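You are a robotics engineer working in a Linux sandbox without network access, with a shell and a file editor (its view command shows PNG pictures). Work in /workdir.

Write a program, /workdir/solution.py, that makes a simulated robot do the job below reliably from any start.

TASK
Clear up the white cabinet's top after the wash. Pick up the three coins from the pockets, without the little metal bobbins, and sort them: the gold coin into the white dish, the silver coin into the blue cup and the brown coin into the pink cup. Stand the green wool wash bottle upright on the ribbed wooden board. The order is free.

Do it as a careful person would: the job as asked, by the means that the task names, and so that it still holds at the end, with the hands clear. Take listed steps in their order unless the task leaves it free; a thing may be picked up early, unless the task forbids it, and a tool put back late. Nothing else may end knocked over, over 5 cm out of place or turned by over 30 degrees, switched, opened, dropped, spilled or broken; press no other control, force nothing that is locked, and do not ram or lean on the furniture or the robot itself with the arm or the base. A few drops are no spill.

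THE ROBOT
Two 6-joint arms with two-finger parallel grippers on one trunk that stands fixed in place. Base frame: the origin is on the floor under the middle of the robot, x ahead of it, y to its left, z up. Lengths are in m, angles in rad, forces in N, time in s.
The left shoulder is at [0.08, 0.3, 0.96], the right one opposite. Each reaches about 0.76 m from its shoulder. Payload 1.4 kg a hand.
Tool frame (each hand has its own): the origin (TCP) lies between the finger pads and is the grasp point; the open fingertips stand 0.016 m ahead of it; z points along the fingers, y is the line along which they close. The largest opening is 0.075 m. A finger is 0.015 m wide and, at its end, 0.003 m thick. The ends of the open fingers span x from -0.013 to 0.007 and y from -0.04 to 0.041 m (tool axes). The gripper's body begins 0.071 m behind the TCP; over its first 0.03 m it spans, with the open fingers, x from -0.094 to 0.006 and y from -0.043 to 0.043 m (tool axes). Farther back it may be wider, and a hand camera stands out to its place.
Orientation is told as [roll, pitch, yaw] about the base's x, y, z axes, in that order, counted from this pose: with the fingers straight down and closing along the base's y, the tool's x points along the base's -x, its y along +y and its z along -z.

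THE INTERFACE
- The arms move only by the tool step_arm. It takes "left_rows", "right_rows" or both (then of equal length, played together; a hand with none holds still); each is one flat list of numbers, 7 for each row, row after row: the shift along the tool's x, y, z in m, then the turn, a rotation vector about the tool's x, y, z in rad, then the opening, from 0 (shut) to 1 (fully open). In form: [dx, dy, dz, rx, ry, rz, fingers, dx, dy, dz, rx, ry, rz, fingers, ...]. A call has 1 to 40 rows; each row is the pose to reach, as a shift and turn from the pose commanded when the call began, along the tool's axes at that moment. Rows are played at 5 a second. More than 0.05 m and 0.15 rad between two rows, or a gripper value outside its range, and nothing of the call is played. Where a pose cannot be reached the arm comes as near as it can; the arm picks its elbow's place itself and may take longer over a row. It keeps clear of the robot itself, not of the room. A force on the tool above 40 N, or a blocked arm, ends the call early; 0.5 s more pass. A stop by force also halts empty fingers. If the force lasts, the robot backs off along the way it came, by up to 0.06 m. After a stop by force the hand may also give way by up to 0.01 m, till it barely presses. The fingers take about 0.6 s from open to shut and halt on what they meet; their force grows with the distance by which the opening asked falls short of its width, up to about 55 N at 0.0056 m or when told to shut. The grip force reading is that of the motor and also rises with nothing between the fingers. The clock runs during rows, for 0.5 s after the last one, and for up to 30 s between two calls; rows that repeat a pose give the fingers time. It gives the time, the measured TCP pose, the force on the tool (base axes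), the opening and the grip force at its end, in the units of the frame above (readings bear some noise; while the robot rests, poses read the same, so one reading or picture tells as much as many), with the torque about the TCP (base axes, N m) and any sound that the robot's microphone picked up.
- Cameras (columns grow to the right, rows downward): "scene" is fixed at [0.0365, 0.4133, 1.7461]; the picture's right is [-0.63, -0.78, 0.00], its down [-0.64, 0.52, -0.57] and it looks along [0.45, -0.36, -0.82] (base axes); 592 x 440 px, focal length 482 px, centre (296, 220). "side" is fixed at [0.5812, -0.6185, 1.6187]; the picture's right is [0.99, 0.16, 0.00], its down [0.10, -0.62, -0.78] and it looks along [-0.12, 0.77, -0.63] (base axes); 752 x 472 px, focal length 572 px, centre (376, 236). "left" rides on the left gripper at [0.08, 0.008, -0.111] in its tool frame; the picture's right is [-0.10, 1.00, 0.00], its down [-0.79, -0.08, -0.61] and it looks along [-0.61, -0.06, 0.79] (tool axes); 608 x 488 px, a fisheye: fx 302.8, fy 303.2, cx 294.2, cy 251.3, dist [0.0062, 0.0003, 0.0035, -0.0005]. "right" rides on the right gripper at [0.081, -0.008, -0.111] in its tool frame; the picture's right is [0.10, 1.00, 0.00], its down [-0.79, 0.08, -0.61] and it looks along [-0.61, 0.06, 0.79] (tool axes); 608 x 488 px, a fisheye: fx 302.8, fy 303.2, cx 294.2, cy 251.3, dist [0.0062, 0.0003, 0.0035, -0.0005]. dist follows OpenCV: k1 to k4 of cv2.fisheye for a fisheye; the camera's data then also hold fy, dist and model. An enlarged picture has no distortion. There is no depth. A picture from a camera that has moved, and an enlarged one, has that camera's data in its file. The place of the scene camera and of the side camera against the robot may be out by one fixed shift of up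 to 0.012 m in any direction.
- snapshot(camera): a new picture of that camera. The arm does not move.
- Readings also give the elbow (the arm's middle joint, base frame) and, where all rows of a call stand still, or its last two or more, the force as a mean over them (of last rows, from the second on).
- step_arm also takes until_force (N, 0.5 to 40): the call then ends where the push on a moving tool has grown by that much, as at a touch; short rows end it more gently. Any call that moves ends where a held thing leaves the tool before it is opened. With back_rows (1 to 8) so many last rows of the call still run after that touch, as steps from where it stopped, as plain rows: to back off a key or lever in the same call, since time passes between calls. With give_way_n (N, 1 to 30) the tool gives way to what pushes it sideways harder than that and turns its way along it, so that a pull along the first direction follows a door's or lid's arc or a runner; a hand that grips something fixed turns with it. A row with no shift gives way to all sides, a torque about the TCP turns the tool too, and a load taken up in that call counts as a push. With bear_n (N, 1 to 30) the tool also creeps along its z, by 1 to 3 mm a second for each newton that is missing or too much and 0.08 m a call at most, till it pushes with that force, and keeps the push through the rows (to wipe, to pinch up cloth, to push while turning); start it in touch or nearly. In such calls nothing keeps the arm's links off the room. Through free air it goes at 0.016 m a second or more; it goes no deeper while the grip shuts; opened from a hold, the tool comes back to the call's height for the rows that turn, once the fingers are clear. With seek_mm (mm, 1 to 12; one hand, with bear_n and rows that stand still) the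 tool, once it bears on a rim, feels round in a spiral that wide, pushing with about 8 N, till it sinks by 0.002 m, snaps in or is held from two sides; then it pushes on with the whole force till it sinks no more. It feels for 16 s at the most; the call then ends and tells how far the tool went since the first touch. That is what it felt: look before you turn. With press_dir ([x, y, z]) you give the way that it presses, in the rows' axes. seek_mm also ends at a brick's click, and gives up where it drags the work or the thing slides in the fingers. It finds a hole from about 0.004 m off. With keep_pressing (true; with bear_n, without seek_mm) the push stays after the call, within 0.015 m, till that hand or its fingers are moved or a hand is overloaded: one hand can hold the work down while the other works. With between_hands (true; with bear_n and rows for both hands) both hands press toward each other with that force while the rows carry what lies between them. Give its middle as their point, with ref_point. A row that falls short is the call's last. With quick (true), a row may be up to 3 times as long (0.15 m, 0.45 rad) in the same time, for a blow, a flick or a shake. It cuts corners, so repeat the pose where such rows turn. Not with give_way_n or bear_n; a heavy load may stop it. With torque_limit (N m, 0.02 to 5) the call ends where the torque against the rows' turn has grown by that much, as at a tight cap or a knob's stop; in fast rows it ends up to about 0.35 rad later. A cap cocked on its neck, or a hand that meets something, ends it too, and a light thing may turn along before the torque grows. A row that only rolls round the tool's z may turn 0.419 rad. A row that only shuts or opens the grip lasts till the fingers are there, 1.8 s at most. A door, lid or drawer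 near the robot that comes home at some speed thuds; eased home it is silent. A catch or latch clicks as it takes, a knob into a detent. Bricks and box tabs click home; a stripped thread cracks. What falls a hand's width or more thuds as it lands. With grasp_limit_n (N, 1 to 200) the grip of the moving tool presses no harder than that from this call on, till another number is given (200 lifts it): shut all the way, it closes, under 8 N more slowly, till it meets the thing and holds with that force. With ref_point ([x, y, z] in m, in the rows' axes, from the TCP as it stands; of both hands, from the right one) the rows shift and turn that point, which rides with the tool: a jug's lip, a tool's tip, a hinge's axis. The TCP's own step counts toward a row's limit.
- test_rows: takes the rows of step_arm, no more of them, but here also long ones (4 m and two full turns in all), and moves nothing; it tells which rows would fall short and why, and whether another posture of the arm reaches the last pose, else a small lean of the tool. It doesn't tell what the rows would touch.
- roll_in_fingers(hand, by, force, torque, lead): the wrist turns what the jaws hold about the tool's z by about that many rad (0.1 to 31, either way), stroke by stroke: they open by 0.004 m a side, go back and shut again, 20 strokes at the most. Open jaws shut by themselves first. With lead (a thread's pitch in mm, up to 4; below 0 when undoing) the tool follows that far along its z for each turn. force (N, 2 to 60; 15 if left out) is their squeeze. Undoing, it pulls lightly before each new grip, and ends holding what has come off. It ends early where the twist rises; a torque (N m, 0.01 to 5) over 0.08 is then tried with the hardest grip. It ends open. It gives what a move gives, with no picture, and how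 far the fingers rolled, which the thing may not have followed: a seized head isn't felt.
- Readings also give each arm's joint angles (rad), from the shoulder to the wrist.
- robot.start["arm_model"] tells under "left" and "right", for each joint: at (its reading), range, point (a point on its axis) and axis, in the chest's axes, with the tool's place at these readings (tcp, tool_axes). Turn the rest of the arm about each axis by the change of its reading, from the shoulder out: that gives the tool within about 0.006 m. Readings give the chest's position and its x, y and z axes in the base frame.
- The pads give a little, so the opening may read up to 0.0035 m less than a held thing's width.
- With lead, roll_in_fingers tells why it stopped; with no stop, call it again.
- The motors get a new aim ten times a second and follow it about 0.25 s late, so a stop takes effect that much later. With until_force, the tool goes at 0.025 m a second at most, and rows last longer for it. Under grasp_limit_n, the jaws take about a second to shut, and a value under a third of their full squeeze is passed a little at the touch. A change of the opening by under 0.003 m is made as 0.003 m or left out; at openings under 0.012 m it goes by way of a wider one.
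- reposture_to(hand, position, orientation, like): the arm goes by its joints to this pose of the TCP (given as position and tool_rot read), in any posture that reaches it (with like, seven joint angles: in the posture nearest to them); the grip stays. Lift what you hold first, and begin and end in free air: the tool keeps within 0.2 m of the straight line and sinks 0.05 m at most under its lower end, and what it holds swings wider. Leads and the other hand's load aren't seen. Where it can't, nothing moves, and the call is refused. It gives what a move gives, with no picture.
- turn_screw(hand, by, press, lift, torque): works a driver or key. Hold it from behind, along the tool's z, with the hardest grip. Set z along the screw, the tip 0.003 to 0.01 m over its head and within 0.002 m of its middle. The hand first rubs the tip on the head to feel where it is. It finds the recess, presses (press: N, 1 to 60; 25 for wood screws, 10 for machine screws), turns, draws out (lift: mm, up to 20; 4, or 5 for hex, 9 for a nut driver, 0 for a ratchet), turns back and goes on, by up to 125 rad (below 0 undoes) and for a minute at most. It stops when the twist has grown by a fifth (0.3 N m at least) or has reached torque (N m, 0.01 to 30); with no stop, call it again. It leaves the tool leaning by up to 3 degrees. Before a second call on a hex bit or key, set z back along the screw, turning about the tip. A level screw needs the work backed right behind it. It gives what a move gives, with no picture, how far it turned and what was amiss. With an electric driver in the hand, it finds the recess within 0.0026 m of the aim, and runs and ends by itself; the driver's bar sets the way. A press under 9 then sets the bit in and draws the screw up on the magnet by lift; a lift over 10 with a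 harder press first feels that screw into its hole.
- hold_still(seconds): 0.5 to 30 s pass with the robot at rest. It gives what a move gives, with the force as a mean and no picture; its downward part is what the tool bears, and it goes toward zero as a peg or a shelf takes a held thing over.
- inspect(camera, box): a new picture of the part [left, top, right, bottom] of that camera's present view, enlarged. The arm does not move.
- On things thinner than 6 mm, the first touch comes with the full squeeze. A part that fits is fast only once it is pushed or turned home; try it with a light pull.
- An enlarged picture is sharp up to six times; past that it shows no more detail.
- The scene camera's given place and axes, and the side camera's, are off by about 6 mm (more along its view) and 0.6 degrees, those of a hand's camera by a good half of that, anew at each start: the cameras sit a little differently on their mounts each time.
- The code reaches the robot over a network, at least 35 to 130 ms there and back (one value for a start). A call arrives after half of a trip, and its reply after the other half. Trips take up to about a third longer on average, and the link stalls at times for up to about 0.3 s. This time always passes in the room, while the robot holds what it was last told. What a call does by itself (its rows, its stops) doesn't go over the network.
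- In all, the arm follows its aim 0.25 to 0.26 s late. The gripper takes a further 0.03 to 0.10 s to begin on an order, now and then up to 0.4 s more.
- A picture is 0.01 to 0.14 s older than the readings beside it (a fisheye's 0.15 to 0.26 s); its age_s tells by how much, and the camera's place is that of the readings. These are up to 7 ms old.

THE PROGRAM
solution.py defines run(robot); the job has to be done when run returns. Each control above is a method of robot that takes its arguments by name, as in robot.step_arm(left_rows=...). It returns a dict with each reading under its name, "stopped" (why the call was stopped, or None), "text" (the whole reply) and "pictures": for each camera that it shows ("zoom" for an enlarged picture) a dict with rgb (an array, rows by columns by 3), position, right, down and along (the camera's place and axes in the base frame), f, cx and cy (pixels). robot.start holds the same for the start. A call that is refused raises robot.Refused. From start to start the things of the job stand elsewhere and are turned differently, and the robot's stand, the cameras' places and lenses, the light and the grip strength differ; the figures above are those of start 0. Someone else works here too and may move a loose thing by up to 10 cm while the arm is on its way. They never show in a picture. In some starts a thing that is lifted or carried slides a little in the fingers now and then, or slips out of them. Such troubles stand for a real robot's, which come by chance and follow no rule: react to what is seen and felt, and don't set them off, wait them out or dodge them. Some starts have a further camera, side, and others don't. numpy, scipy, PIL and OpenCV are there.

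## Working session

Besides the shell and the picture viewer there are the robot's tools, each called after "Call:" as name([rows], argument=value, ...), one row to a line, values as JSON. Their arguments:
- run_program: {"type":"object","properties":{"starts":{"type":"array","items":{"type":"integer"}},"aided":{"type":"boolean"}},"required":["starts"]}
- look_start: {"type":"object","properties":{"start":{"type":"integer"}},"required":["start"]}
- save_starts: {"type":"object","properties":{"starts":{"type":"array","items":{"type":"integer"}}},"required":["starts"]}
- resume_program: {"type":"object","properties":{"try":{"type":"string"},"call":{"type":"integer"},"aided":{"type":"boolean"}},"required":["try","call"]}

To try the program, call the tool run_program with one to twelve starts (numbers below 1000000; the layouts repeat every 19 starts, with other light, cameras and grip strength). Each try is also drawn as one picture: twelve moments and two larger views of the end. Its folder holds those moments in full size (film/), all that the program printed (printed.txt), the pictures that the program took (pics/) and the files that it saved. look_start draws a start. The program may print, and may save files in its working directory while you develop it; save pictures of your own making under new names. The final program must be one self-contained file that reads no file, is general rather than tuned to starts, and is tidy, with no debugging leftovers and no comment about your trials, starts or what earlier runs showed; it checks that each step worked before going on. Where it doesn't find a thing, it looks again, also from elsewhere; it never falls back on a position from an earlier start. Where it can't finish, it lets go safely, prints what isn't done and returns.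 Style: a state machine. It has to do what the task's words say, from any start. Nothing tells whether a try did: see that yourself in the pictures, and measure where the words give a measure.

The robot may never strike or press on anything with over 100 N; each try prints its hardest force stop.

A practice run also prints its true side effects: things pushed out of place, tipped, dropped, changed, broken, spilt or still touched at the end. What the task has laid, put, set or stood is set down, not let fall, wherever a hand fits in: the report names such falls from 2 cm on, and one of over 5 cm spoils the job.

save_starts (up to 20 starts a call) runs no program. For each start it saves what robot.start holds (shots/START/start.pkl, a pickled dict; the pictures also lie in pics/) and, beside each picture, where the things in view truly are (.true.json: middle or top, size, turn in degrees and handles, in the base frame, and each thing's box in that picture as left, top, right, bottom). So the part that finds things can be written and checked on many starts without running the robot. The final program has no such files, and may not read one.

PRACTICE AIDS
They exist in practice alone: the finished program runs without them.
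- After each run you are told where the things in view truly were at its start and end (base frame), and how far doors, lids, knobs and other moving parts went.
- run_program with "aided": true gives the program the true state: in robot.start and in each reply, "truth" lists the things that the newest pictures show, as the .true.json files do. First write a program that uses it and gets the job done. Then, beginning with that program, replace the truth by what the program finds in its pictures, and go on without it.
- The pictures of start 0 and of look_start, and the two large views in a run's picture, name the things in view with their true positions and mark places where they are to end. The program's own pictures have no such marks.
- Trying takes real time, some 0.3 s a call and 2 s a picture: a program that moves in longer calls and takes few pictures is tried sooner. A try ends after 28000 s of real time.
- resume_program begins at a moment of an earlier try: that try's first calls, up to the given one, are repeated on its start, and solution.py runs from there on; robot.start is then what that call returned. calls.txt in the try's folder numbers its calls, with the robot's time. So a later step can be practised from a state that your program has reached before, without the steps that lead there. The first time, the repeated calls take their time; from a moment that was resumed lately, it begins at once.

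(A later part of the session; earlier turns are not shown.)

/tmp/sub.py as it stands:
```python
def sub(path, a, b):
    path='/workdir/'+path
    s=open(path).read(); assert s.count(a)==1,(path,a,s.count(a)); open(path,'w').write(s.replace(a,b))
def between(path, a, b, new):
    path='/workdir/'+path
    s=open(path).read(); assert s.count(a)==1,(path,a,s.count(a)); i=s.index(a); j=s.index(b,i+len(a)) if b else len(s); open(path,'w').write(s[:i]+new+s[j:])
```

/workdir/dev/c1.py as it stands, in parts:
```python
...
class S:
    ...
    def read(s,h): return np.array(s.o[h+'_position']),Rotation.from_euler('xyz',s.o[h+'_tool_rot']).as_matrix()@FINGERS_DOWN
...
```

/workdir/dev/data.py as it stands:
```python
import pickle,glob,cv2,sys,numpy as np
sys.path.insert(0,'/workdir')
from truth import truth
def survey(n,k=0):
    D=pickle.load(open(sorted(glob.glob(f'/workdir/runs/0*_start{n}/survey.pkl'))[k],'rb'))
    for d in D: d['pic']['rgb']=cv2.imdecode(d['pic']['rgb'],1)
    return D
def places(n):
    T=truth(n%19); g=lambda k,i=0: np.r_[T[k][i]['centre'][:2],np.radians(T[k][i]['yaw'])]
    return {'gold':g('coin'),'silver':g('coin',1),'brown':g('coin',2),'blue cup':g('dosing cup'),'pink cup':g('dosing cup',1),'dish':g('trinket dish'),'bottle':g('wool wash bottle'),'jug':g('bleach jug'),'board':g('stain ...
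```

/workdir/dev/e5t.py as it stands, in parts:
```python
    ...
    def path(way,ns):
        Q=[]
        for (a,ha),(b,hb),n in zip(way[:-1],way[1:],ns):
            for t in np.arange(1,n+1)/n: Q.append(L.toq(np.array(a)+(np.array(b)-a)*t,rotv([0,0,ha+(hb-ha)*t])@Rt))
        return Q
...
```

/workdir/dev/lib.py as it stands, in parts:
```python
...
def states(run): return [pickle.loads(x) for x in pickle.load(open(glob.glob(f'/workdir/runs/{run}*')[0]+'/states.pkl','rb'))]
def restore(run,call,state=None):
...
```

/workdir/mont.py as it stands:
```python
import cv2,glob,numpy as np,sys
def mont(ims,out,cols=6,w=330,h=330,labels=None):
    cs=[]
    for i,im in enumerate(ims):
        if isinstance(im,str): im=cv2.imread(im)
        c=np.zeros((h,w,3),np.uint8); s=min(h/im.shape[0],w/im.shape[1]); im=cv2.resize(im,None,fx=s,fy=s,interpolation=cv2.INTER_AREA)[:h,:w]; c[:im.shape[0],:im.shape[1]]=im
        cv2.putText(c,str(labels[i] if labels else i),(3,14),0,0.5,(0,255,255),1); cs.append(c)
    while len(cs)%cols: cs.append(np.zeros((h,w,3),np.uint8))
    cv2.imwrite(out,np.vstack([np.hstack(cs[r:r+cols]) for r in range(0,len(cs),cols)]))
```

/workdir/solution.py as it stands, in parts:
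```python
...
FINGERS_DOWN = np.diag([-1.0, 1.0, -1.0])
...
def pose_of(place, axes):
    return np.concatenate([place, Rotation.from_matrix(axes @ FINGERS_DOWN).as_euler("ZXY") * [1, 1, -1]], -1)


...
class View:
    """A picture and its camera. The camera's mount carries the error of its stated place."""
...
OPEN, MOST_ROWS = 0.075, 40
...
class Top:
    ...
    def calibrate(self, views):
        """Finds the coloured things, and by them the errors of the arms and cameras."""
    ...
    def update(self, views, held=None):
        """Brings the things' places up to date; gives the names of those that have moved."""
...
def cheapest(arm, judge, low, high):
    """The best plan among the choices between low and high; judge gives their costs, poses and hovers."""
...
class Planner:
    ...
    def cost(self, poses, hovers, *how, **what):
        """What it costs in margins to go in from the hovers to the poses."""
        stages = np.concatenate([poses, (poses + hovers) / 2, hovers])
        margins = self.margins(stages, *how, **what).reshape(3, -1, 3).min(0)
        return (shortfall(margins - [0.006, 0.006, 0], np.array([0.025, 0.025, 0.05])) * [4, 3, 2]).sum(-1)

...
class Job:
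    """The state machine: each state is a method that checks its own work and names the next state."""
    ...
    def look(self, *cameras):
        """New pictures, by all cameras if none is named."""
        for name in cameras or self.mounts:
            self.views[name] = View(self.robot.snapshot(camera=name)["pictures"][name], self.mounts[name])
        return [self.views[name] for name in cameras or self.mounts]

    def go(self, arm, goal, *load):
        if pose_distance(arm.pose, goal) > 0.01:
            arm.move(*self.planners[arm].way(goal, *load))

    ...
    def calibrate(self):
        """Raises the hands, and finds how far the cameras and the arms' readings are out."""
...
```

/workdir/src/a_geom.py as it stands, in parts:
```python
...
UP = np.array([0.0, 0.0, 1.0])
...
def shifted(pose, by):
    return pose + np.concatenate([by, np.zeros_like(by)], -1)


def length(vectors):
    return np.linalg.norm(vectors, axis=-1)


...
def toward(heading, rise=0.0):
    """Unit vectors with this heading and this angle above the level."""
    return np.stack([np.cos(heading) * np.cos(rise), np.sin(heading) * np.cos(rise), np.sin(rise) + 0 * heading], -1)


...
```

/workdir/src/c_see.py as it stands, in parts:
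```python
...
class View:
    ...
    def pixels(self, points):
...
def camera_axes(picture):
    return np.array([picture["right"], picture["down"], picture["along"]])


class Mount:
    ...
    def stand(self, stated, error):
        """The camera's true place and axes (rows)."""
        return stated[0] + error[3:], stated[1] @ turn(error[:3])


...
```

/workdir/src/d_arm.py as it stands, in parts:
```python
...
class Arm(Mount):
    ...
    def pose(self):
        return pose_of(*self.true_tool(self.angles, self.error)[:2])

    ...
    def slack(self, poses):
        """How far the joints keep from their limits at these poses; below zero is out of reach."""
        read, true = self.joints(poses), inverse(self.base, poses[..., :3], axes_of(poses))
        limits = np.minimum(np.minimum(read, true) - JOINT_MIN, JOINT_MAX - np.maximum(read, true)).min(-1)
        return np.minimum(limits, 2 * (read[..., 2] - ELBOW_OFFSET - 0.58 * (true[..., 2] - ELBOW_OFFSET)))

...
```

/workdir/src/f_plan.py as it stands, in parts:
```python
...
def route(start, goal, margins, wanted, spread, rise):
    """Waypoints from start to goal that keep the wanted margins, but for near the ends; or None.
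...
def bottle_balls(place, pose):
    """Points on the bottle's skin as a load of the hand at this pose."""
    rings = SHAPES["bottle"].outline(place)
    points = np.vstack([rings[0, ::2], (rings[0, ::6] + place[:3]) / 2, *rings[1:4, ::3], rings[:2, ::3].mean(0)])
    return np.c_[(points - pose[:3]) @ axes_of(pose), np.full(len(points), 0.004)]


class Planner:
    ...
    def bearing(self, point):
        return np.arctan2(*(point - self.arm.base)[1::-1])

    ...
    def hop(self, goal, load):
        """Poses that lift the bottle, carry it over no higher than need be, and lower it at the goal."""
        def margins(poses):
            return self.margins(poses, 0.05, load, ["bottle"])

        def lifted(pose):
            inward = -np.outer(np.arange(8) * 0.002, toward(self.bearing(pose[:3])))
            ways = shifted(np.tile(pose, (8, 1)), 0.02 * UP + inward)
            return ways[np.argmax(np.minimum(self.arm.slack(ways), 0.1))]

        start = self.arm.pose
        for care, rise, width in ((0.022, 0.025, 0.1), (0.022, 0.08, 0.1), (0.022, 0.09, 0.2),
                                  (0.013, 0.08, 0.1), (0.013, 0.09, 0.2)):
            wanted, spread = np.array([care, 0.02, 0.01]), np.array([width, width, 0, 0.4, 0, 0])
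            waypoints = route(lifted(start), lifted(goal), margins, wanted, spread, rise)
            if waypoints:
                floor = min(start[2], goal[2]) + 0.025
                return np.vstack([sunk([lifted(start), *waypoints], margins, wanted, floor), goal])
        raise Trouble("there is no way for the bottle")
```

```bash
cd /workdir && cat src/b_shapes.py src/e_top.py && cat dev/hooks.py && cat dev/lib.py
```

```text
# -------------------------------------------------------------------------------------- things

class Shape:
    """An upright body of level sections (height, half length, half width, shift along) with rounded corners.

    Its place is [x, y, z of the foot, yaw]. A hollow one is the wall of a round vessel.
    The real thing may stand out of it by the skin.
    """

    def __init__(self, sections, rounding=1.0, hollow=False, skin=0.0015):
        self.sections, self.rounding, self.hollow, self.skin = np.array(sections), rounding, hollow, skin
        self.height, self.radius = self.sections[-1, :2]
        ring = circle(24) @ turn(UP * np.pi / 24)
        self.rings = np.array([np.sign(ring) * [a - b * rounding, b - b * rounding, 0] + ring * b * rounding
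                               + [along, 0, z] for z, a, b, along in self.sections])
        self.round = np.allclose(self.sections[:, 1], self.sections[:, 2])

    def outline(self, place):
        return place[:3] + self.rings @ turn(UP * place[3]).T

    def distance(self, place, points):
        """How far the points are from the thing; beyond 0.07 m, by its bounding box only."""
        local = (points - place[:3]) @ turn(UP * place[3])
        result = np.maximum(self.rings.min((0, 1)) - local, local - self.rings.max((0, 1))).max(-1)
        near = result < 0.07
        x, y, z = local[near].T
        gaps = []
        for low, high in zip(self.sections, self.sections[1:]):
            rise, flare = high[:2] - low[:2]
            if self.hollow:
                out, up = np.hypot(x, y) - low[1], z - low[0]
                t = np.clip((out * flare + up * rise) / (flare**2 + rise**2), 0, 1)
                gaps.append(np.hypot(out - t * flare, up - t * rise))
            else:
                t = np.clip((z - low[0]) / rise, 0, 1)
                level, a, b, along = (p + (q - p) * t for p, q in zip(low, high))
                corner = b * self.rounding
                flat = box_distance(abs(x - along) - a + corner, abs(y) - b + corner) - corner
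                gaps.append(box_distance(flat, abs(z - level) - 0.002))
        result[near] = np.min(gaps, 0)
        return result - self.skin


def box_distance(u, v):
    return np.hypot(np.maximum(u, 0), np.maximum(v, 0)) + np.minimum(np.maximum(u, v), 0)


def lathe(*sections, hollow=False):
    return Shape([(z, r, r, 0) for z, r in sections], hollow=hollow)


COIN_RADIUS, COIN_RING, COIN_THICKNESS, BOBBIN_HEIGHT = 0.012, 0.00866, 0.0023, 0.0115
COLLAR_HEIGHT, COLLAR_SHIFT, BOTTLE_WEIGHT = 0.243, 0.005, 9.0
BOARD_HEIGHT, VESSEL_FLOOR = 0.018, 0.007
VESSELS = {"gold": "dish", "silver": "blue cup", "brown": "pink cup"}
BOBBIN = lathe((0, COIN_RADIUS), (BOBBIN_HEIGHT, COIN_RADIUS))
CUP = lathe((0, 0.0222), (0.0605, 0.0287), hollow=True)
COLLAR_AND_CAP = np.array([np.vstack([circle(24) * r + UP * z for z, r in part])
                           for part in (((-0.0077, 0.0235), (0.0077, 0.0235)), ((0.0077, 0.0163), (0.0365, 0.0154)))])
CUP_OUTSIDE = np.array([np.vstack([circle(24) * r + UP * z for z, r in ((0, 0.0235), (0.062, 0.0302))])])
SHAPES = {
    "jug": Shape([(0, 0.0885, 0.048, -0.002), (0.18, 0.095, 0.053, -0.003), (0.208, 0.0905, 0.054, -0.006),
                  (0.272, 0.0765, 0.044, -0.012), (0.313, 0.051, 0.034, -0.005), (0.335, 0.02, 0.02, 0),
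                  (0.366, 0.02, 0.02, 0)], rounding=0.9, skin=0.006),
    "bottle": Shape([(0, 0.056, 0.031, 0), (0.12, 0.0565, 0.029, 0.003), (0.168, 0.053, 0.027, 0.006),
                     (0.21, 0.039, 0.025, 0.006), (0.228, 0.02, 0.02, 0.005), (0.25, 0.0245, 0.0245, 0.005),
                     (0.252, 0.017, 0.017, 0.005), (0.281, 0.015, 0.015, 0.005)], skin=0.006),
    "board": Shape([(0.002, 0.0585, 0.0785, 0), (0.012, 0.0585, 0.0785, 0)], rounding=0.07, skin=0.004),
    "blue cup": CUP,
    "pink cup": CUP,
    "dish": lathe((0.007, 0.0), (0.007, 0.03), (0.023, 0.054), hollow=True),
}


# ------------------------------------------------------------------------------ the cabinet top

def middle(name, place):
    return place[:3] + UP * SHAPES[name].height / 2


def collar_of(bottle):
    return bottle[:3] + UP * COLLAR_HEIGHT + toward(bottle[3]) * COLLAR_SHIFT


def peaks(scores, grid, spacing):
    """The local maxima of a map, best first: their scores and their points."""
    top = (scores == ndimage.maximum_filter(scores, spacing)) & (scores > 0)
    order = np.argsort(-scores[top])
    return scores[top][order], grid[top][order]


class Top:
    """What is known of the things on the cabinet's top."""

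    def __init__(self):
        self.places = {}
        self.specks = []  # (score, top) of all that may be a coin or a bobbin

    def calibrate(self, views):
        """Finds the coloured things, and by them the errors of the arms and cameras."""
        def agrees(name, place, view, seen):
            a, b = middle(name, place) - view.place, middle(name, seen) - view.place
            return length(a / length(a) - b / length(b)) < 3.5 * view.mount.spread.max() + 0.03

        sightings = []
        for name in COLOURS:
            finds = [find for find in ((view, *search(view, name)) for view in views) if find[2] > 0.3]
            groups = [[lead] + [find for find in finds if find is not lead and agrees(name, lead[1], *find[:2])]
                      for lead in finds]
            group = max(groups, key=lambda group: sum(score for _, _, score in group), default=[])
            sightings += [(view, name, middle(name, place)) for view, place, _ in reversed(group)]
        for _ in range(3):
            if len({name for _, name, _ in sightings}) < 3:
                raise Trouble("too few things are in sight")
            spots, sightings = adjust(sightings), []
            for name, spot in spots.items():
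                self.places[name] = fit(views, name, np.r_[spot, TABLE, 0], 0.004)[0]
                for view in views:
                    place, score = climb(lambda trial: view.match(name, trial), self.places[name], [0.004, 0.004, 0, 0])
                    if score > 0.55:
                        sightings.append((view, name, middle(name, place)))

    def update(self, views, held=None):
        """Brings the things' places up to date; gives the names of those that have moved."""
        moved = set()
        for name in SHAPES.keys() - {held}:
            old = self.places.get(name)
            place = self.find_dish(views, old) if name == "dish" else self.find_coloured(views, name, old)
            if place is not None:
                self.places[name] = place
                if old is None or length(place[:2] - old[:2]) > 0.012:
                    moved.add(name)
        return moved

    def drift(self, views, name):
        """How far from its known place the views show a coloured thing."""
        place = self.find_coloured(views, name, self.places[name])
        return 0.0 if place is None else length((place - self.places[name])[:2])

    def find_coloured(self, views, name, old):
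        """A place for the thing that the views bear out clearly better than its old one, or None."""
        matches = [max(view.match(name, old), -0.2) for view in views] if old is not None else [0.0, 0.0]
        starts = [] if old is None else [old]
        if sorted(matches)[-2] < 0.55:
            starts += [place for place, score in (search(view, name) for view in views) if score > 0.3]
        if name == "bottle":
            starts = [np.r_[start[:2], self.support(start), start[3]] for start in starts]
        if not starts:
            return None
        place, score = max((fit(views, name, start) for start in starts), key=lambda found: found[1])
        shown = sum(max(view.match(name, place), 0) for view in views)
        return place if score > sum(matches) + 0.3 and shown > 0.5 else None

    def find_dish(self, views, old):
        grid = level_grid(TOP_LOW - 0.06, TOP_HIGH + 0.06, 0.002, TABLE)
        scores = sum(np.maximum(dish_map(view, grid), 0) for view in views) * self.free(grid, 0.04, "dish")
        (score, *_), (foot, *_) = peaks(scores, grid, 21)
        rival = 0.15 * len(views) if old is None else scores[length(grid - old[:3]) < 0.008].max(initial=0.25)
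        return np.r_[foot, 0] if score > 0.3 + 1.3 * rival else None

    def find_specks(self, views):
        grid = level_grid(TOP_LOW - 0.03, TOP_HIGH + 0.03, 0.002, TABLE)
        maps = np.sort([speck_map(view, grid) for view in views], 0)
        scores = (maps[-3:].mean(0) + maps.mean(0)) / 2 * self.free(grid, 0.01)
        self.specks = [(score, foot + UP * (BOBBIN_HEIGHT + COIN_THICKNESS))
                       for score, foot in zip(*peaks(scores, grid, 15)) if score > 0.25][:12]

    def free(self, grid, margin, but=None):
        """Which points of a grid lie within the searched area, and this far from the things."""
        free = ((grid[..., :2] > TOP_LOW) & (grid[..., :2] < TOP_HIGH)).all(-1)
        for name in self.places.keys() - {but}:
            shape, place = SHAPES[name], self.places[name]
            if shape.hollow:
                free &= length(grid - place[:3]) - shape.radius > margin
            else:
                free &= shape.distance(place, grid + UP * 0.007) > margin
        return free

    def over_board(self, point):
        """How far inside the board's edge a point lies, seen from above."""
        board = self.places.get("board")
        if board is None:
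            return -np.inf
        return (SHAPES["board"].sections[0, 1:3] - abs((point[:3] - board[:3]) @ turn(UP * board[3]))[:2]).min()

    def support(self, point):
        return TABLE + BOARD_HEIGHT * (self.over_board(point) > 0)

    def distance(self, points, but=(), spot=None):
        """How far points are from all things, but for the named ones and the speck at a spot."""
        bodies = [(SHAPES[name], place) for name, place in self.places.items() if name not in but]
        bodies += [(BOBBIN, np.r_[top[:2], TABLE, 0]) for score, top in self.specks
                   if score > CLEAR_SPECK and (spot is None or length(top[:2] - spot[:2]) > 0.025)]
        return np.min([shape.distance(place, points) for shape, place in bodies], 0)


import pickle as _pk, time as _time
_log=open('log.txt','w'); np.set_printoptions(suppress=True,precision=3,linewidth=220)
def log(*a): print(*a,file=_log,flush=True)
_J=[]; _D=[]
def _truth(name,near):
    T=[t for r in _J[0].robot.last for t in r if t['name']==name]
    return min(T,key=lambda t:length(np.array(t['centre'][:2])-near[:2])) if T else None
class _R:
    def __init__(s,r): s.r=r; s.start=r.start; s.Refused=r.Refused; s.last=[r.start.get('truth',[])]; s.n=0; s.t=0; s.p={}
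    def __getattr__(s,k):
        def f(**kw):
            s.n+=1; o=getattr(s.r,k)(**kw); s.t=o.get('t',s.t)
            if k=='snapshot': s.p[kw['camera']]=s.n
            if o.get('truth'): s.last=[o['truth']]
            if o.get('stopped'): log('   STOP call',s.n,o['stopped'])
            return o
        return f
def _mm(v): return (np.asarray(v)*1000).round().astype(int)
def _dump(J,name):
    arm=lambda a:{k:({x:y for x,y in v.items() if x not in('pictures','arm_model','truth')} if k=='reply' else v) for k,v in vars(a).items() if k!='robot'}
    _D.append(_pk.dumps(dict(state=name,call=J.robot.n,pic=J.robot.p.copy(),top=vars(J.top),arms=[arm(a) for a in J.arms],mounts={k:m.error for k,m in J.mounts.items()},arm=J.arm and J.arm.name,plan=J.plan and (J.plan.cost,J.plan.pose,J.plan.hover),spot=J.spot,colour=J.colour,truth=J.robot.last)))
    _pk.dump(_D,open('states.pkl','wb'))
def _wrap_state(name):
    f=getattr(Job,name)
    def g(self):
        log('%s call %d t %.0f cpu %.0f'%(name.upper(),self.robot.n,self.robot.t,_time.process_time()),self.arm.name if self.arm else '',self.colour or '')
        _dump(self,name)
        try: return f(self)
        except Exception as e: log('   !!',repr(e)); raise
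    setattr(Job,name,g)
for _s in State: _wrap_state(_s.name.lower())
_NAMES={'jug':'bleach jug','bottle':'wool wash bottle','board':'stain board','dish':'trinket dish','blue cup':'dosing cup','pink cup':'dosing cup'}
def _err(name,p):
    t=_truth(_NAMES.get(name,name),p); return None if t is None else _mm(p[:2]-t['centre'][:2])
_mc=measure_coin
def measure_coin(view,guess):
    r=_mc(view,guess); A=view.mount
    if r is None: log('   coin none',guess); return r
    c=r[0]; t=_truth('coin',c)
    log('   coin',r[1],c,'d',_mm(c-guess),'tool',_mm((c-A.pose[:3])@axes_of(A.pose)),'err',t and _mm(c-t['centre']),'hsv',_HS.get(tuple(c)))
    return r
_hi=Arm.home_in
def _home_in(self,goal,within):
    e=lambda:_mm((goal-self.pose)[:3]@axes_of(goal)); a=e(); n=_J[0].robot.n; _hi(self,goal,within); log('   home',a,'->',e(),_J[0].robot.n-n)
Arm.home_in=_home_in
_pp=pinpoint
def pinpoint(view,name,guess,bodies):
    c,s=_pp(view,name,guess,bodies); A=view.mount
    log('   pin',name,'%.2f'%s,c,'d',_mm(c-guess),'tool',_mm((c-A.pose[:3])@axes_of(A.pose)),'err',_err(name,c)); return c,s
_up=Top.update
def _update(self,views,held=None):
    m=_up(self,views,held)
    if m: log('   moved',{k:(self.places[k][:2].round(3).tolist(),str(_err(k,self.places[k]))) for k in m})
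    return m
Top.update=_update
_ts=Job.take_stock
def _take_stock(self,views):
    r=_ts(self,views); log('   specks',' '.join('%.2f(%.3f,%.3f)'%(s,*p[:2]) for s,p in self.top.specks[:6]),'stands',self.bottle_stands)
    if self.robot.n<25: log('   errs',{k:str(_err(k,p)) for k,p in self.top.places.items()},[(_mm(a.error),_mm(a.shift(a.error))) for a in self.arms])
    return r
Job.take_stock=_take_stock
_tu=Job.take_up
def _take_up(self,plan):
    log('   plan %.1f'%plan.cost,plan.arm.name,plan.pose,'q',plan.arm.joints(plan.pose).round(2)); return _tu(self,plan)
Job.take_up=_take_up
_sf=Arm.set_fingers
def _set_fingers(self,opening,**k):
    g=self.gap; n='wool wash bottle' if self.pose[2]>1.05 else 'coin'; t=_truth(n,self.pose[:3]); _sf(self,opening,**k); u=_truth(n,self.pose[:3])
    log('   fingers %.3f: gap %.4f -> %.4f at'%(opening,g,self.gap),self.pose,t and (t['centre'],t.get('tilt')),'->',u and (u['centre'],u.get('tilt')))
Arm.set_fingers=_set_fingers
_hp=Planner.hop
def _hop(self,goal,load):
    H=_hp(self,goal,load); log('   hop',len(H),'lift',_mm(H[:,2].max()-self.arm.pose[2])); return H
Planner.hop=_hop
_cco=coin_colour; _HS={}
def coin_colour(view,centre):
    near = toward(np.arctan2(*(view.place - centre)[1::-1]) + np.linspace(-0.9, 0.9, 25))
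    rim = view.sample(view.rgb, centre + near * COIN_RADIUS - UP * COIN_THICKNESS * np.linspace(0.3, 0.65, 3)[:, None, None])
    _HS[tuple(centre)]=cv2.cvtColor(np.median(rim, (0, 1), keepdims=True), cv2.COLOR_RGB2HSV)[0, 0]
    return _cco(view,centre)
SHIFT=[]
def _wrap_shift(name):
    f=getattr(Job,name)
    def g(self):
        for e in SHIFT:
            if e[0]==name and (len(e)<4 or e[3]==self.colour):
                SHIFT.remove(e); log('   SHIFT',e)
                if e[1]=='spot': self.spot=self.spot+np.r_[e[2],0]
                else: self.top.places[e[1]]=self.top.places[e[1]]+np.r_[e[2],0,0]
                if name in('grip_coin','release_coin'): self.plan=self.plan._replace(pose=shifted(self.plan.pose,np.r_[e[2],0]),hover=shifted(self.plan.hover,np.r_[e[2],0]))
                break
        return f(self)
    setattr(Job,name,g)
for _s in State: _wrap_shift(_s.name.lower())
FORCE=globals().get('FORCE',None)
_cc=Job.carry_coin
def _carry_coin(self):
    if FORCE and self.colour in FORCE and not self.tries['forced'+self.colour]:
        self.tries['forced'+self.colour]=1; a=self.arm
        a.move(shifted(a.pose,np.array(FORCE[self.colour]))); a.set_fingers(0.04); a.set_fingers(0.0)
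    return _cc(self)
Job.carry_coin=_carry_coin
NOSIDE=False
def run(robot):
    if NOSIDE: robot.start['pictures'].pop('side',None)
    _J.append(Job(_R(robot))); _J[0].run(); log('END',_J[0].robot.n,_J[0].robot.t)
import sys,time,glob,types; sys.path.insert(0,'/workdir/dev'); sys.path.insert(0,'/workdir')
for f in sorted(glob.glob('/workdir/src/[a-z]_*.py')): exec(compile(open(f).read(),f,'exec'))
from data import *
from mont import mont
np.set_printoptions(suppress=True,precision=2,linewidth=220)
HOME=lambda s:{'position':[0.305,0.3*s,0.886],'tool_rot':[0,0,0]}
def rig(n,want):
    D=survey(n); M={'scene':Mount(),'side':Mount()}
    for h,s in(('left',1),('right',-1)):
        d=[x for x in D if x['cam']==h and x['tag']=='A'][0]
        A=M[h]=Arm(types.SimpleNamespace(start=dict(d['read'],pictures={h:d['pic']})),h)
        A.home=(np.array([0.305,0.3*s,0.886]),FINGERS_DOWN); A.home_angles=inverse(A.base,*A.home)
    V=[]
    for d in D:
        if d['tag']+d['cam'] in want: v=View(d['pic'],M[d['cam']]); v.tag=d['tag']+d['cam']; V.append(v)
    return V,M
def calibrated(n,want=['Aleft','Bleft','Aright','Bright','Ascene','Aside'],kind='t'):
    V,M=rig(n,want); err,cs,P=pickle.load(open(f'/tmp/cal_{kind}.pkl','rb'))[n]
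    for k,m in M.items(): m.error=err[k]
    for h in cs: M[h].camera_shift=cs[h]
    for v in V: v.align()
    return V,M,P
def overlay(v,name,p,k=3,col=(0,0,255),im=None):
    R=v.pixels(SHAPES[name].outline(p))
    if im is None: im=cv2.resize(v.picture['rgb'][...,::-1],None,fx=k,fy=k,interpolation=cv2.INTER_CUBIC)
    for slab in zip(R,R[1:]): cv2.polylines(im,[cv2.convexHull((((np.vstack(slab)+0.5)*k-0.5)).round().astype(np.int32))],True,col,1)
    lo=np.maximum(R.min((0,1))*k-30,0).astype(int); hi=(R.max((0,1))*k+30).astype(int)
    return im,im[lo[1]:hi[1],lo[0]:hi[0]]
import json,os
def pic(path):
    d=json.load(open(path[:-4]+'.json')); d['rgb']=cv2.imread(path)[...,::-1].copy(); return d
def states(run): return [pickle.loads(x) for x in pickle.load(open(glob.glob(f'/workdir/runs/{run}*')[0]+'/states.pkl','rb'))]
def restore(run,call,state=None):
    d=glob.glob(f'/workdir/runs/{run}*')[0]; S=[s for s in states(run) if s['call']==call and state in(None,s['state'])][0]
    st={'pictures':{c:pic(f'{d}/pics/000_{c}.png') for c in S['mounts']}}; st.update(S['arms'][0]['reply'])
    J=Job(types.SimpleNamespace(start=st)); vars(J.top).update(S['top'])
    for a,v in zip(J.arms,S['arms']): vars(a).update(v)
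    for k,e in S['mounts'].items(): J.mounts[k].error=e
    J.arm=J.mounts.get(S['arm']); J.plan=S['plan'] and Plan(S['plan'][0],J.arm,*S['plan'][1:]); J.spot,J.colour,J.truth,J.dir,J.S=S['spot'],S['colour'],S['truth'][0],d,S
    return J

def views_after(J,call):
    "the first complete set of snapshots at or after a call"
    calls=[l.split() for l in open(J.dir+'/calls.txt') if l[0].isdigit()]
    k=sum(c[-1] in('snapshot','inspect') for c in calls if int(c[0])<=call)
    fs=[f for f in sorted(glob.glob(J.dir+'/pics/*.png')) if not os.path.basename(f).startswith('000')][k:]
    V={}
    for f in fs:
        c=f.split('_')[-1][:-4]
        if c in V or c=='zoom': break
        V[c]=View(pic(f),J.mounts[c]); V[c].file=f
    return V
```

```bash
cd /workdir && python3 dev/h1.py 032_start60 032_start95 031_start87 032_start91 032_start92 032_start94
```

```text
032_start60 left 16 lift 93 len 0.54 cpu 1.1
032_start95 left 15 lift 93 len 0.49 cpu 1.5
031_start87 right 15 lift 92 len 0.51 cpu 1.1
032_start91 left 15 lift 91 len 0.49 cpu 2.6
032_start92 left 17 lift 93 len 0.48 cpu 1.3
032_start94 left 13 lift 92 len 0.44 cpu 1.4
```

View /tmp/h1.png

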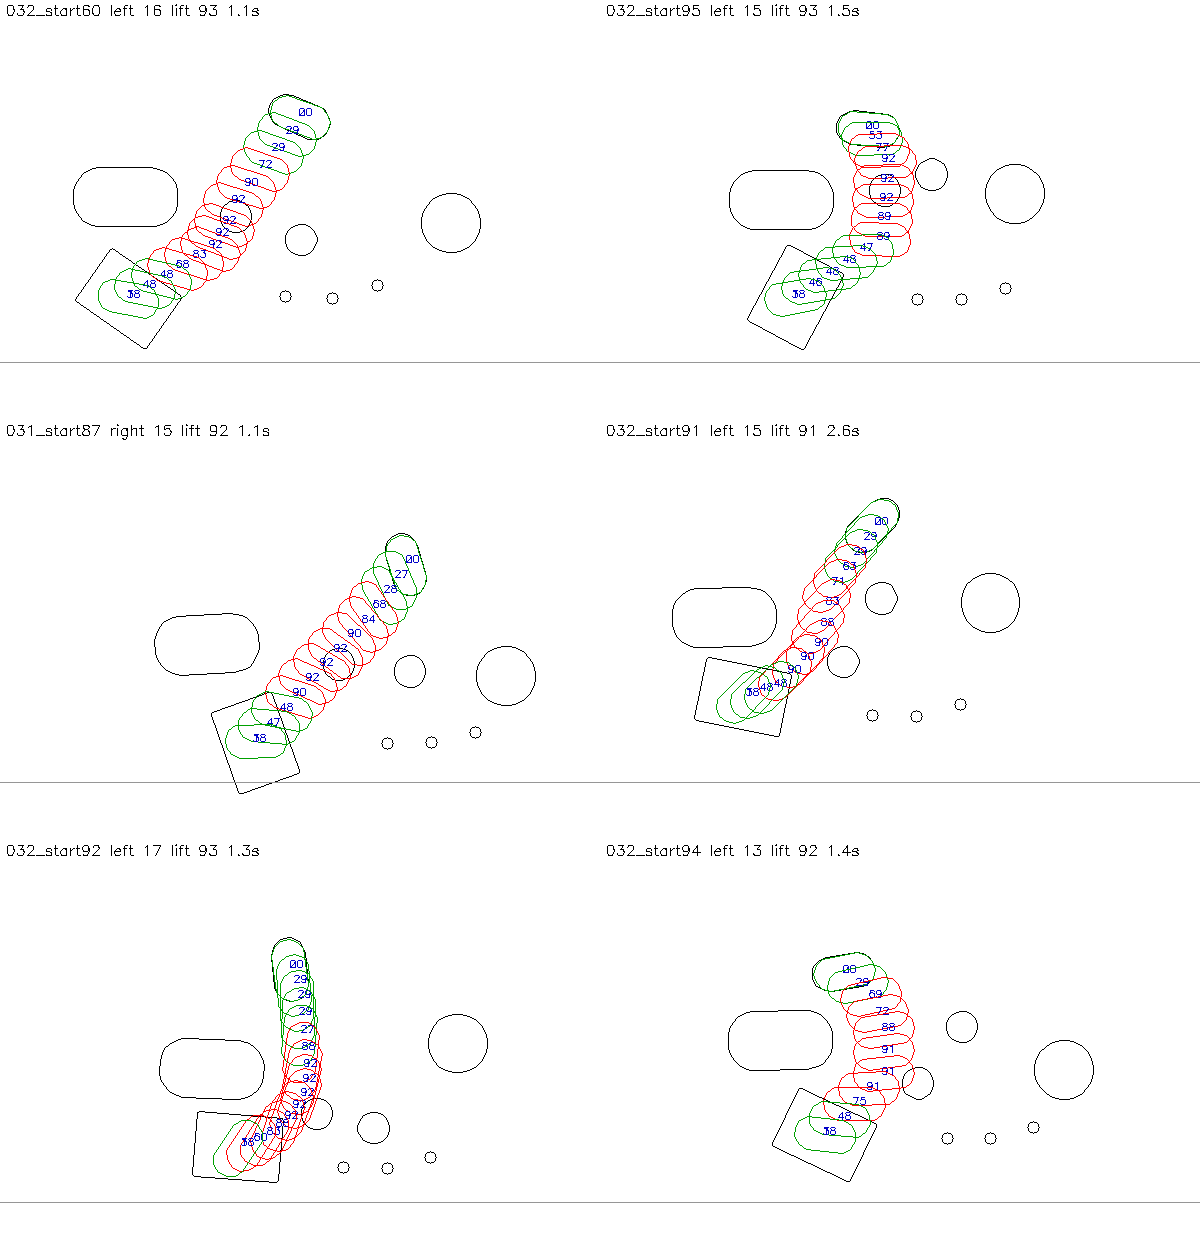

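```bash
cd /workdir && cat dev/slips.py; python3 dev/slips.py 2>&1 | tail -30; cat src/a_geom.py | head -40
```

```text
import sys; sys.path.insert(0,'/workdir/dev')
from lib import *
np.set_printoptions(precision=3)
for d in sorted(sum((glob.glob(f'/workdir/runs/{r}*') for r in sys.argv[1:]),[])):
    run=os.path.basename(d); S=states(run)
    for a,b,c in zip(S,S[1:],S[2:]):
        if a['state']=='carry_bottle' and b['state']=='recover':
            n=a['arm']; i=0 if n=='left' else 1; r=a['arms'][i]['reply']; q=b['arms'][i]['reply']
            tb=lambda s:[(t['centre'],t.get('tilt'),t.get('turn')) for t in s['truth'][0] if t['name']=='wool wash bottle']
            print(run,'dt %.1f'%(q['t']-r['t']),'hand',np.array(q[n+'_position'])-r[n+'_position'],q['text'].split('\n')[-1][:150],tb(a),tb(c))
"""Sorts three coins into their vessels and stands the wool wash bottle on the board.

A pose is [x, y, z, heading, bank, tilt]: the grasp point in the base frame, and the hand's turn
away from "fingers down" about the vertical, about the heading and about the closing line.
"""
from collections import Counter, namedtuple
from enum import Enum, auto
from itertools import product

import cv2
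import numpy as np
from scipy import ndimage
from scipy.optimize import least_squares
from scipy.sparse.csgraph import dijkstra
from scipy.spatial.distance import cdist
from scipy.spatial.transform import Rotation

TABLE = 0.87
UP = np.array([0.0, 0.0, 1.0])


class Trouble(Exception):
    """A step did not work out; the state machine recovers and looks again."""


# ------------------------------------------------------------------------------------ geometry

FINGERS_DOWN = np.diag([-1.0, 1.0, -1.0])


def turn(vector):
    return Rotation.from_rotvec(vector).as_matrix()


def axes_of(pose):
    return Rotation.from_euler("ZXY", np.asarray(pose)[..., 3:] * [1, 1, -1]).as_matrix() @ FINGERS_DOWN


def pose_of(place, axes):
    return np.concatenate([place, Rotation.from_matrix(axes @ FINGERS_DOWN).as_euler("ZXY") * [1, 1, -1]], -1)
```

```bash
cd /workdir && cat > dev/h2.py <<'EOF'
import sys; sys.path.insert(0,'/workdir/dev')
from lib import *
np.set_printoptions(precision=3)
runs=sys.argv[1:]
for run in runs:
    s=[s for s in states(run) if s['state']=='carry_bottle'][0]
    J=restore(run,s['call'],'carry_bottle'); arm=J.arm; P=J.planners[arm]; grip,bottle=arm.pose,J.top.places['bottle'].copy()
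    plan=P.stand(grip,bottle); load=bottle_balls(bottle,grip); goal=plan.pose
    margins=lambda poses:P.margins(poses,0.05,load,['bottle'])
    def lifted(pose):
        inward = -np.outer(np.arange(8) * 0.002, toward(P.bearing(pose[:3])))
        ways = shifted(np.tile(pose, (8, 1)), 0.02 * UP + inward)
        return ways[np.argmax(np.minimum(arm.slack(ways), 0.1))]
    out=[]
    for care,rise,width in ((0.022,0.025,0.1),(0.022,0.03,0.2),(0.022,0.03,0.3),(0.017,0.03,0.1),(0.017,0.03,0.25),(0.013,0.03,0.1),(0.013,0.03,0.25)):
        ok=[];t=time.time()
        for k in range(3):
            w=route(lifted(grip),lifted(goal),margins,np.array([care,0.02,0.01]),np.array([width,width,0,0.4,0,0]),rise)
            ok.append('--' if w is None else '%.2f'%length(np.diff(np.array([lifted(grip),*w])[:,:3],axis=0)).sum())
        print(run,arm.name,(care,rise,width),ok,'%.1fs'%((time.time()-t)/3),flush=True)
EOF
for r in 032_start60 032_start95 031_start87 032_start91 032_start92 032_start94; do python3 dev/h2.py $r > /tmp/h2_$r.txt 2>&1 & done; wait; cat /tmp/h2_0*.txt
```

```text
031_start87 right (0.022, 0.025, 0.1) ['--', '--', '--'] 1.3s
031_start87 right (0.022, 0.03, 0.2) ['0.72', '0.72', '--'] 2.4s
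031_start87 right (0.022, 0.03, 0.3) ['0.76', '0.75', '--'] 2.2s
031_start87 right (0.017, 0.03, 0.1) ['--', '--', '--'] 1.2s
031_start87 right (0.017, 0.03, 0.25) ['0.73', '0.72', '0.70'] 2.7s
031_start87 right (0.013, 0.03, 0.1) ['--', '--', '--'] 1.0s
031_start87 right (0.013, 0.03, 0.25) ['0.69', '0.72', '0.72'] 1.9s
032_start60 left (0.022, 0.025, 0.1) ['--', '--', '--'] 1.3s
032_start60 left (0.022, 0.03, 0.2) ['0.82', '--', '--'] 1.6s
032_start60 left (0.022, 0.03, 0.3) ['0.78', '0.76', '0.81'] 2.5s
032_start60 left (0.017, 0.03, 0.1) ['--', '--', '--'] 1.3s
032_start60 left (0.017, 0.03, 0.25) ['0.78', '0.79', '0.78'] 2.6s
032_start60 left (0.013, 0.03, 0.1) ['--', '--', '--'] 1.0s
032_start60 left (0.013, 0.03, 0.25) ['0.75', '0.76', '0.75'] 2.0s
032_start91 left (0.022, 0.025, 0.1) ['--', '--', '--'] 1.4s
032_start91 left (0.022, 0.03, 0.2) ['0.72', '0.74', '--'] 3.2s
032_start91 left (0.022, 0.03, 0.3) ['0.71', '0.73', '0.72'] 3.0s
032_start91 left (0.017, 0.03, 0.1) ['0.41', '0.41', '--'] 3.1s
032_start91 left (0.017, 0.03, 0.25) ['0.70', '0.71', '0.71'] 2.8s
032_start91 left (0.013, 0.03, 0.1) ['0.40', '0.40', '0.40'] 0.6s
032_start91 left (0.013, 0.03, 0.25) ['0.40', '0.40', '0.40'] 0.7s
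032_start92 left (0.022, 0.025, 0.1) ['--', '--', '--'] 1.3s
032_start92 left (0.022, 0.03, 0.2) ['--', '0.89', '--'] 2.2s
032_start92 left (0.022, 0.03, 0.3) ['--', '0.86', '--'] 1.9s
032_start92 left (0.017, 0.03, 0.1) ['--', '--', '--'] 1.4s
032_start92 left (0.017, 0.03, 0.25) ['--', '0.87', '0.95'] 2.4s
032_start92 left (0.013, 0.03, 0.1) ['--', '--', '--'] 1.2s
032_start92 left (0.013, 0.03, 0.25) ['0.85', '0.80', '0.85'] 2.7s
032_start94 left (0.022, 0.025, 0.1) ['--', '--', '--'] 1.5s
032_start94 left (0.022, 0.03, 0.2) ['--', '--', '--'] 1.2s
032_start94 left (0.022, 0.03, 0.3) ['--', '--', '--'] 1.2s
032_start94 left (0.017, 0.03, 0.1) ['--', '--', '--'] 1.7s
032_start94 left (0.017, 0.03, 0.25) ['--', '--', '--'] 1.8s
032_start94 left (0.013, 0.03, 0.1) ['--', '--', '--'] 2.6s
032_start94 left (0.013, 0.03, 0.25) ['--', '--', '--'] 2.6s
032_start95 left (0.022, 0.025, 0.1) ['--', '--', '--'] 1.3s
032_start95 left (0.022, 0.03, 0.2) ['--', '--', '--'] 1.3s
032_start95 left (0.022, 0.03, 0.3) ['--', '--', '--'] 1.3s
032_start95 left (0.017, 0.03, 0.1) ['--', '--', '--'] 1.2s
032_start95 left (0.017, 0.03, 0.25) ['--', '--', '--'] 1.3s
032_start95 left (0.013, 0.03, 0.1) ['--', '--', '--'] 1.3s
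032_start95 left (0.013, 0.03, 0.25) ['--', '--', '--'] 1.2s
```

```bash
cd /workdir && for d in runs/0[2-3]*; do if grep -qi "left the tool" $d/printed.txt 2>/dev/null; then echo $d; grep -i "left the tool" $d/printed.txt | cut -c1-170; fi; done; ls runs | grep -c '^0[23]'; cat runs/037_start5133/calls.txt | tail -60 | head -30
```

```text
runs/027_start60
CARRY_BOTTLE: the left arm stopped: stopped in row 6 (left hand): the held thing left the tool; the commanded pose is now the measured one
runs/028_start68
CARRY_BOTTLE: the right arm stopped: stopped in row 5 (right hand): the held thing left the tool; the commanded pose is now the measured one
runs/029_start65
GRIP_COIN: the left arm stopped: stopped in row 3 (left hand): the held thing left the tool; the commanded pose is now the measured one
GRIP_COIN: the left arm stopped: stopped in row 3 (left hand): the held thing left the tool; the commanded pose is now the measured one
runs/029_start69
GRIP_COIN: the right arm stopped: stopped in row 1 (right hand): the held thing left the tool; the commanded pose is now the measured one
GRIP_COIN: the right arm stopped: stopped in row 3 (right hand): the held thing left the tool; the commanded pose is now the measured one
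GRIP_COIN: the right arm stopped: stopped in row 3 (right hand): the held thing left the tool; the commanded pose is now the measured one
GRIP_COIN: the right arm stopped: stopped in row 1 (right hand): the held thing left the tool; the commanded pose is now the measured one
runs/030_start60
CARRY_BOTTLE: the left arm stopped: stopped in row 7 (left hand): the held thing left the tool; the commanded pose is now the measured one
runs/030_start65
CARRY_COIN: the left arm stopped: stopped in row 11 (left hand): the held thing left the tool; the commanded pose is now the measured one
CARRY_COIN: the right arm stopped: stopped in row 7 (right hand): the held thing left the tool; the commanded pose is now the measured one
runs/031_start86
CARRY_BOTTLE: the left arm stopped: stopped in row 6 (left hand): the held thing left the tool; the commanded pose is now the measured one
CARRY_BOTTLE: the left arm stopped: stopped in row 7 (left hand): the held thing left the tool; the commanded pose is now the measured one
runs/036_start116
CARRY_BOTTLE: the left arm stopped: stopped in row 5 (left hand): the held thing left the tool; the commanded pose is now the measured one
runs/036_start118
CARRY_BOTTLE: the left arm stopped: stopped in row 11 (left hand): the held thing left the tool; the commanded pose is now the measured one
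runs/037_start5133
CARRY_BOTTLE: the left arm stopped: stopped in row 9 (left hand): the held thing left the tool; the commanded pose is now the measured one
88
114 166.9 s snapshot
115 176.6 s step_arm
116 176.7 s snapshot
117 176.8 s snapshot
118 176.9 s snapshot
119 177.0 s snapshot
120 180.8 s step_arm
121 180.8 s snapshot
122 180.9 s snapshot
123 181.1 s snapshot
124 181.2 s snapshot
125 186.7 s step_arm
126 186.8 s snapshot
127 186.9 s snapshot
128 187.0 s snapshot
129 187.1 s snapshot
130 188.8 s step_arm
131 203.9 s step_arm
132 204.7 s reposture_to
133 204.8 s snapshot
134 204.9 s snapshot
135 205.1 s snapshot
136 205.2 s snapshot
137 208.6 s step_arm
138 211.0 s step_arm
139 215.8 s step_arm
140 215.9 s snapshot
141 216.0 s snapshot
142 216.1 s snapshot
143 216.2 s snapshot
```

```bash
cd /workdir && cp -r src src_v1 && python3 - <<'EOF'
exec(open('/tmp/sub.py').read())
sub('src/f_plan.py','''        """Poses that lift the bottle, carry it over no higher than need be, and lower it at the goal."""''',
'''        """Poses that lift the bottle, carry it low round the things or else over them, and lower it at the goal."""''')
sub('src/f_plan.py','''        for care, rise, width in ((0.022, 0.025, 0.1), (0.022, 0.08, 0.1), (0.022, 0.09, 0.2),
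                                  (0.013, 0.08, 0.1), (0.013, 0.09, 0.2)):
''','''        for care, rise, width in ((0.022, 0.025, 0.1), (0.022, 0.03, 0.25), (0.02, 0.035, 0.35), (0.018, 0.03, 0.3),
                                  (0.022, 0.08, 0.1), (0.022, 0.09, 0.2), (0.013, 0.08, 0.1), (0.013, 0.09, 0.2)):
''')
EOF
python3 dev/h1.py 032_start60 032_start95 031_start87 032_start91 032_start92 032_start94
```

```text
032_start60 left 24 lift 46 len 0.83 cpu 2.1
032_start95 left 15 lift 93 len 0.48 cpu 2.6
031_start87 right 22 lift 52 len 0.75 cpu 1.8
032_start91 left 22 lift 55 len 0.77 cpu 1.6
032_start92 left 28 lift 55 len 1.05 cpu 1.5
032_start94 left 15 lift 93 len 0.44 cpu 2.5
```

View /tmp/h1.png

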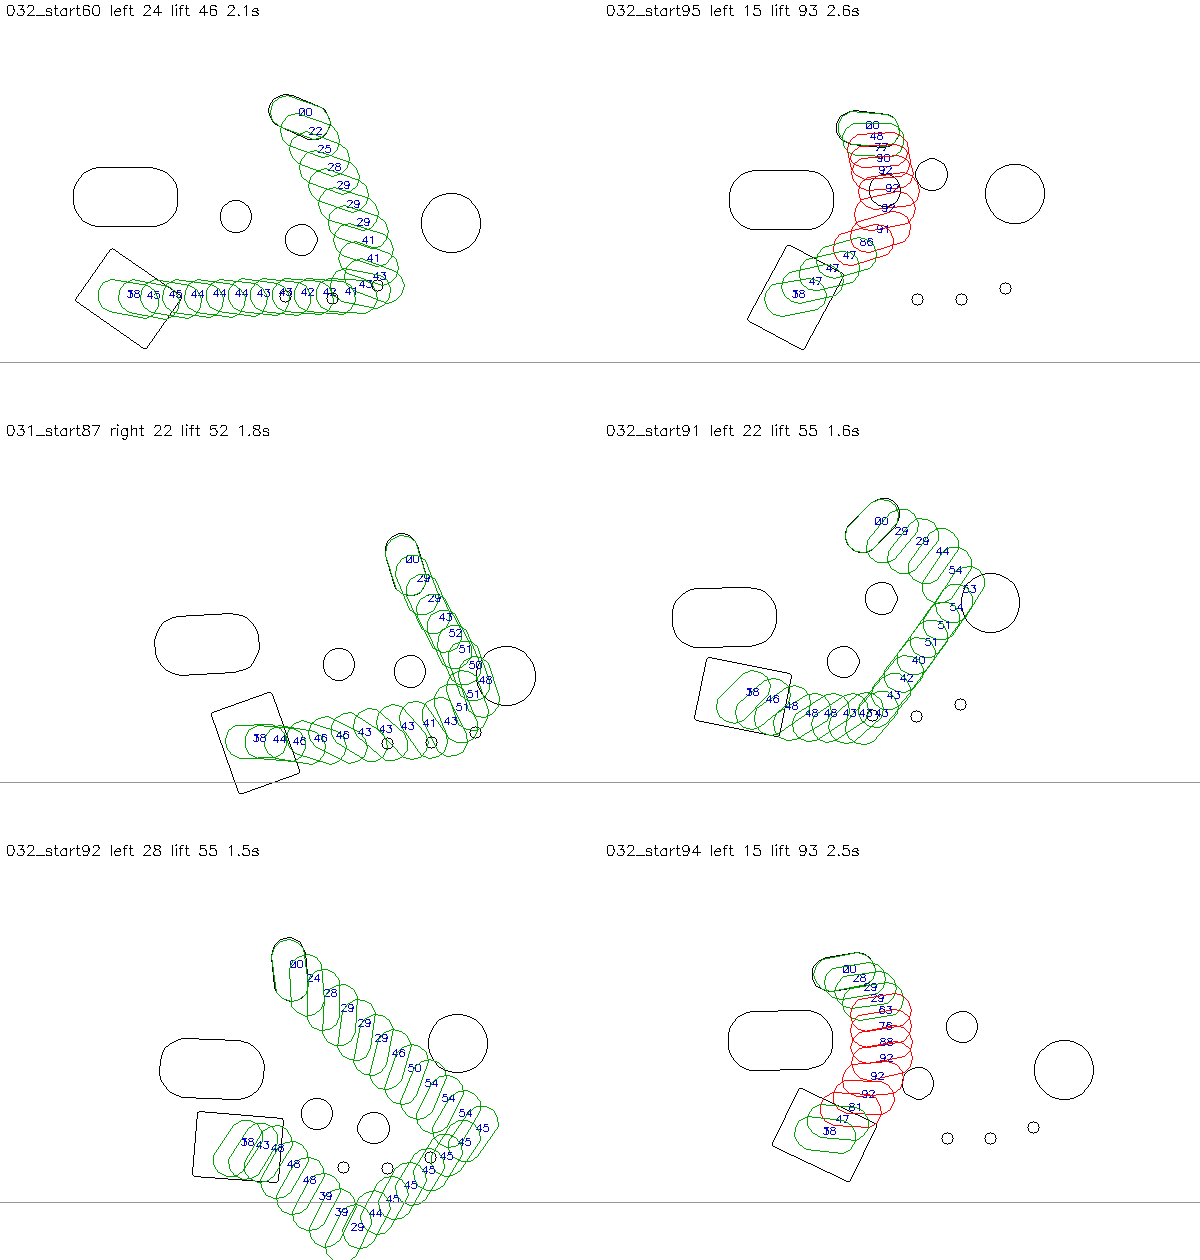

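```bash
cd /workdir && rm -rf src && mv src_v1 src && ./build.sh && cmp solution.py solution_v1.py && echo same && cat build.sh && for r in 122 123 124 126 127 2130 3131 4132 5133; do echo $r $(tail -1 runs/037_start$r/calls.txt); done; for r in 110 112 116 118 119 120; do echo $r $(tail -1 runs/036_start$r/calls.txt); done; head -3 runs/037_start124/calls.txt; grep -n "def enlarged" -A14 src/c_see.py
cat > dev/peek.py <<'EOF'


def run(robot):
    job = Job(robot)
    job.calibrate()
    for name in ("pink cup",):
        floor = job.top.places[name][:3] + UP * 0.006

        def plan_for(planner):
            arm = planner.arm

            def judge(heading, tilt, roll, dx, dy, height):
                axes = Rotation.from_euler("ZYZ", np.c_[planner.bearing(floor) + heading, -tilt, roll]).as_matrix() @ FINGERS_DOWN
                camera = floor + np.c_[dx, dy, height]
                poses = pose_of(camera - axes @ arm.camera_place, axes)
                sight = (floor - camera) / length(floor - camera)[:, None]
                local = np.einsum("ni,nij->nj", sight, axes)
                off = np.arccos(local @ arm.camera_axes[2])
                return (planner.cost(poses, poses, OPEN) + 60 * (dx**2 + dy**2) / height**2
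                        + 100 * np.maximum(off - 0.5, 0)**2 + 5 * height), poses, poses
            return cheapest(arm, judge, [-1, 0, -1.95, -0.1, -0.1, 0.2], [1, 1.45, 1.95, 0.1, 0.1, 0.35])

        plan = min((plan_for(p) for p in job.planners.values()), key=lambda p: p.cost)
        job.go(plan.arm, plan.hover)
        view, = job.look(plan.arm.name)
        u, v = view.pixels(floor + UP * 0.03)
        reply = robot.inspect(camera=plan.arm.name, box=[int(u - 60), int(v - 50), int(u + 60), int(v + 50)])
        cv2.imwrite("peek.png", reply["pictures"]["zoom"]["rgb"][..., ::-1])
        print("cost %.1f" % plan.cost, plan.arm.name)
        for t in reply.get("truth", []):
            if t["name"] in ("coin", "dosing cup"):
                print(t["name"], t["centre"])
EOF
cat solution_v1.py dev/peek.py > solution.py
```

```text
1469 solution.py
same
#!/bin/bash
cd /workdir
if [ "$1" = dev ]; then cat src/[a-z]_*.py dev/hooks.py > solution.py; else cat src/[a-z]_*.py > solution.py; fi
python3 -m py_compile solution.py && wc -l solution.py
122 143 229.6 s snapshot
123 144 242.1 s snapshot
124 142 240.7 s snapshot
126 145 233.1 s snapshot
127 141 244.7 s snapshot
2130 144 241.2 s snapshot
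3131 141 236.4 s snapshot
4132 141 238.1 s snapshot
5133 173 273.5 s snapshot
110 141 240.6 s snapshot
112 141 227.5 s snapshot
116 173 282.7 s snapshot
118 173 275.4 s snapshot
119 142 222.4 s snapshot
120 141 221.6 s snapshot
1 2.1 s step_arm
2 2.9 s reposture_to
3 6.1 s step_arm
315:def enlarged(robot, camera, view, points, pad):
316-    """An enlarged picture, by a view's camera, of the points and pad pixels around them."""
317-    pixels, size = view.pixels(points), view.rgb.shape[1::-1]
318-    low, high = np.clip(pixels.min(0) - pad, 0, np.array(size) - 24), np.clip(pixels.max(0) + pad, 24, size)
319-    return View(robot.inspect(camera=camera, box=[int(edge) for edge in (*low, *high)])["pictures"]["zoom"], view.mount)
320-
```

```bash
cd /workdir && python3 - <<'EOF'
s=open('dev/peek.py').read()
s=s.replace('''    job = Job(robot)
    job.calibrate()
''','''    class Proxy:
        def __getattr__(self, name):
            return getattr(real, name)
    real, robot = robot, Proxy()
    start, pictures = dict(real.hold_still(seconds=0.5)), {}
    for camera in ("scene", "side", "left", "right"):
        try:
            pictures[camera] = real.snapshot(camera=camera)["pictures"][camera]
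        except real.Refused:
            pass
    robot.start = dict(start, pictures=pictures)
    job = Job(robot)
    job.top.update([View(pictures[name], job.mounts[name]) for name in ("scene", "side") if name in pictures] * 2)
    print({k: v.round(3).tolist() for k, v in job.top.places.items()})
''')
open('dev/peek.py','w').write(s)
EOF
cat solution_v1.py dev/peek.py > solution.py; python3 -m py_compile solution.py
```

```text
(no output)
```

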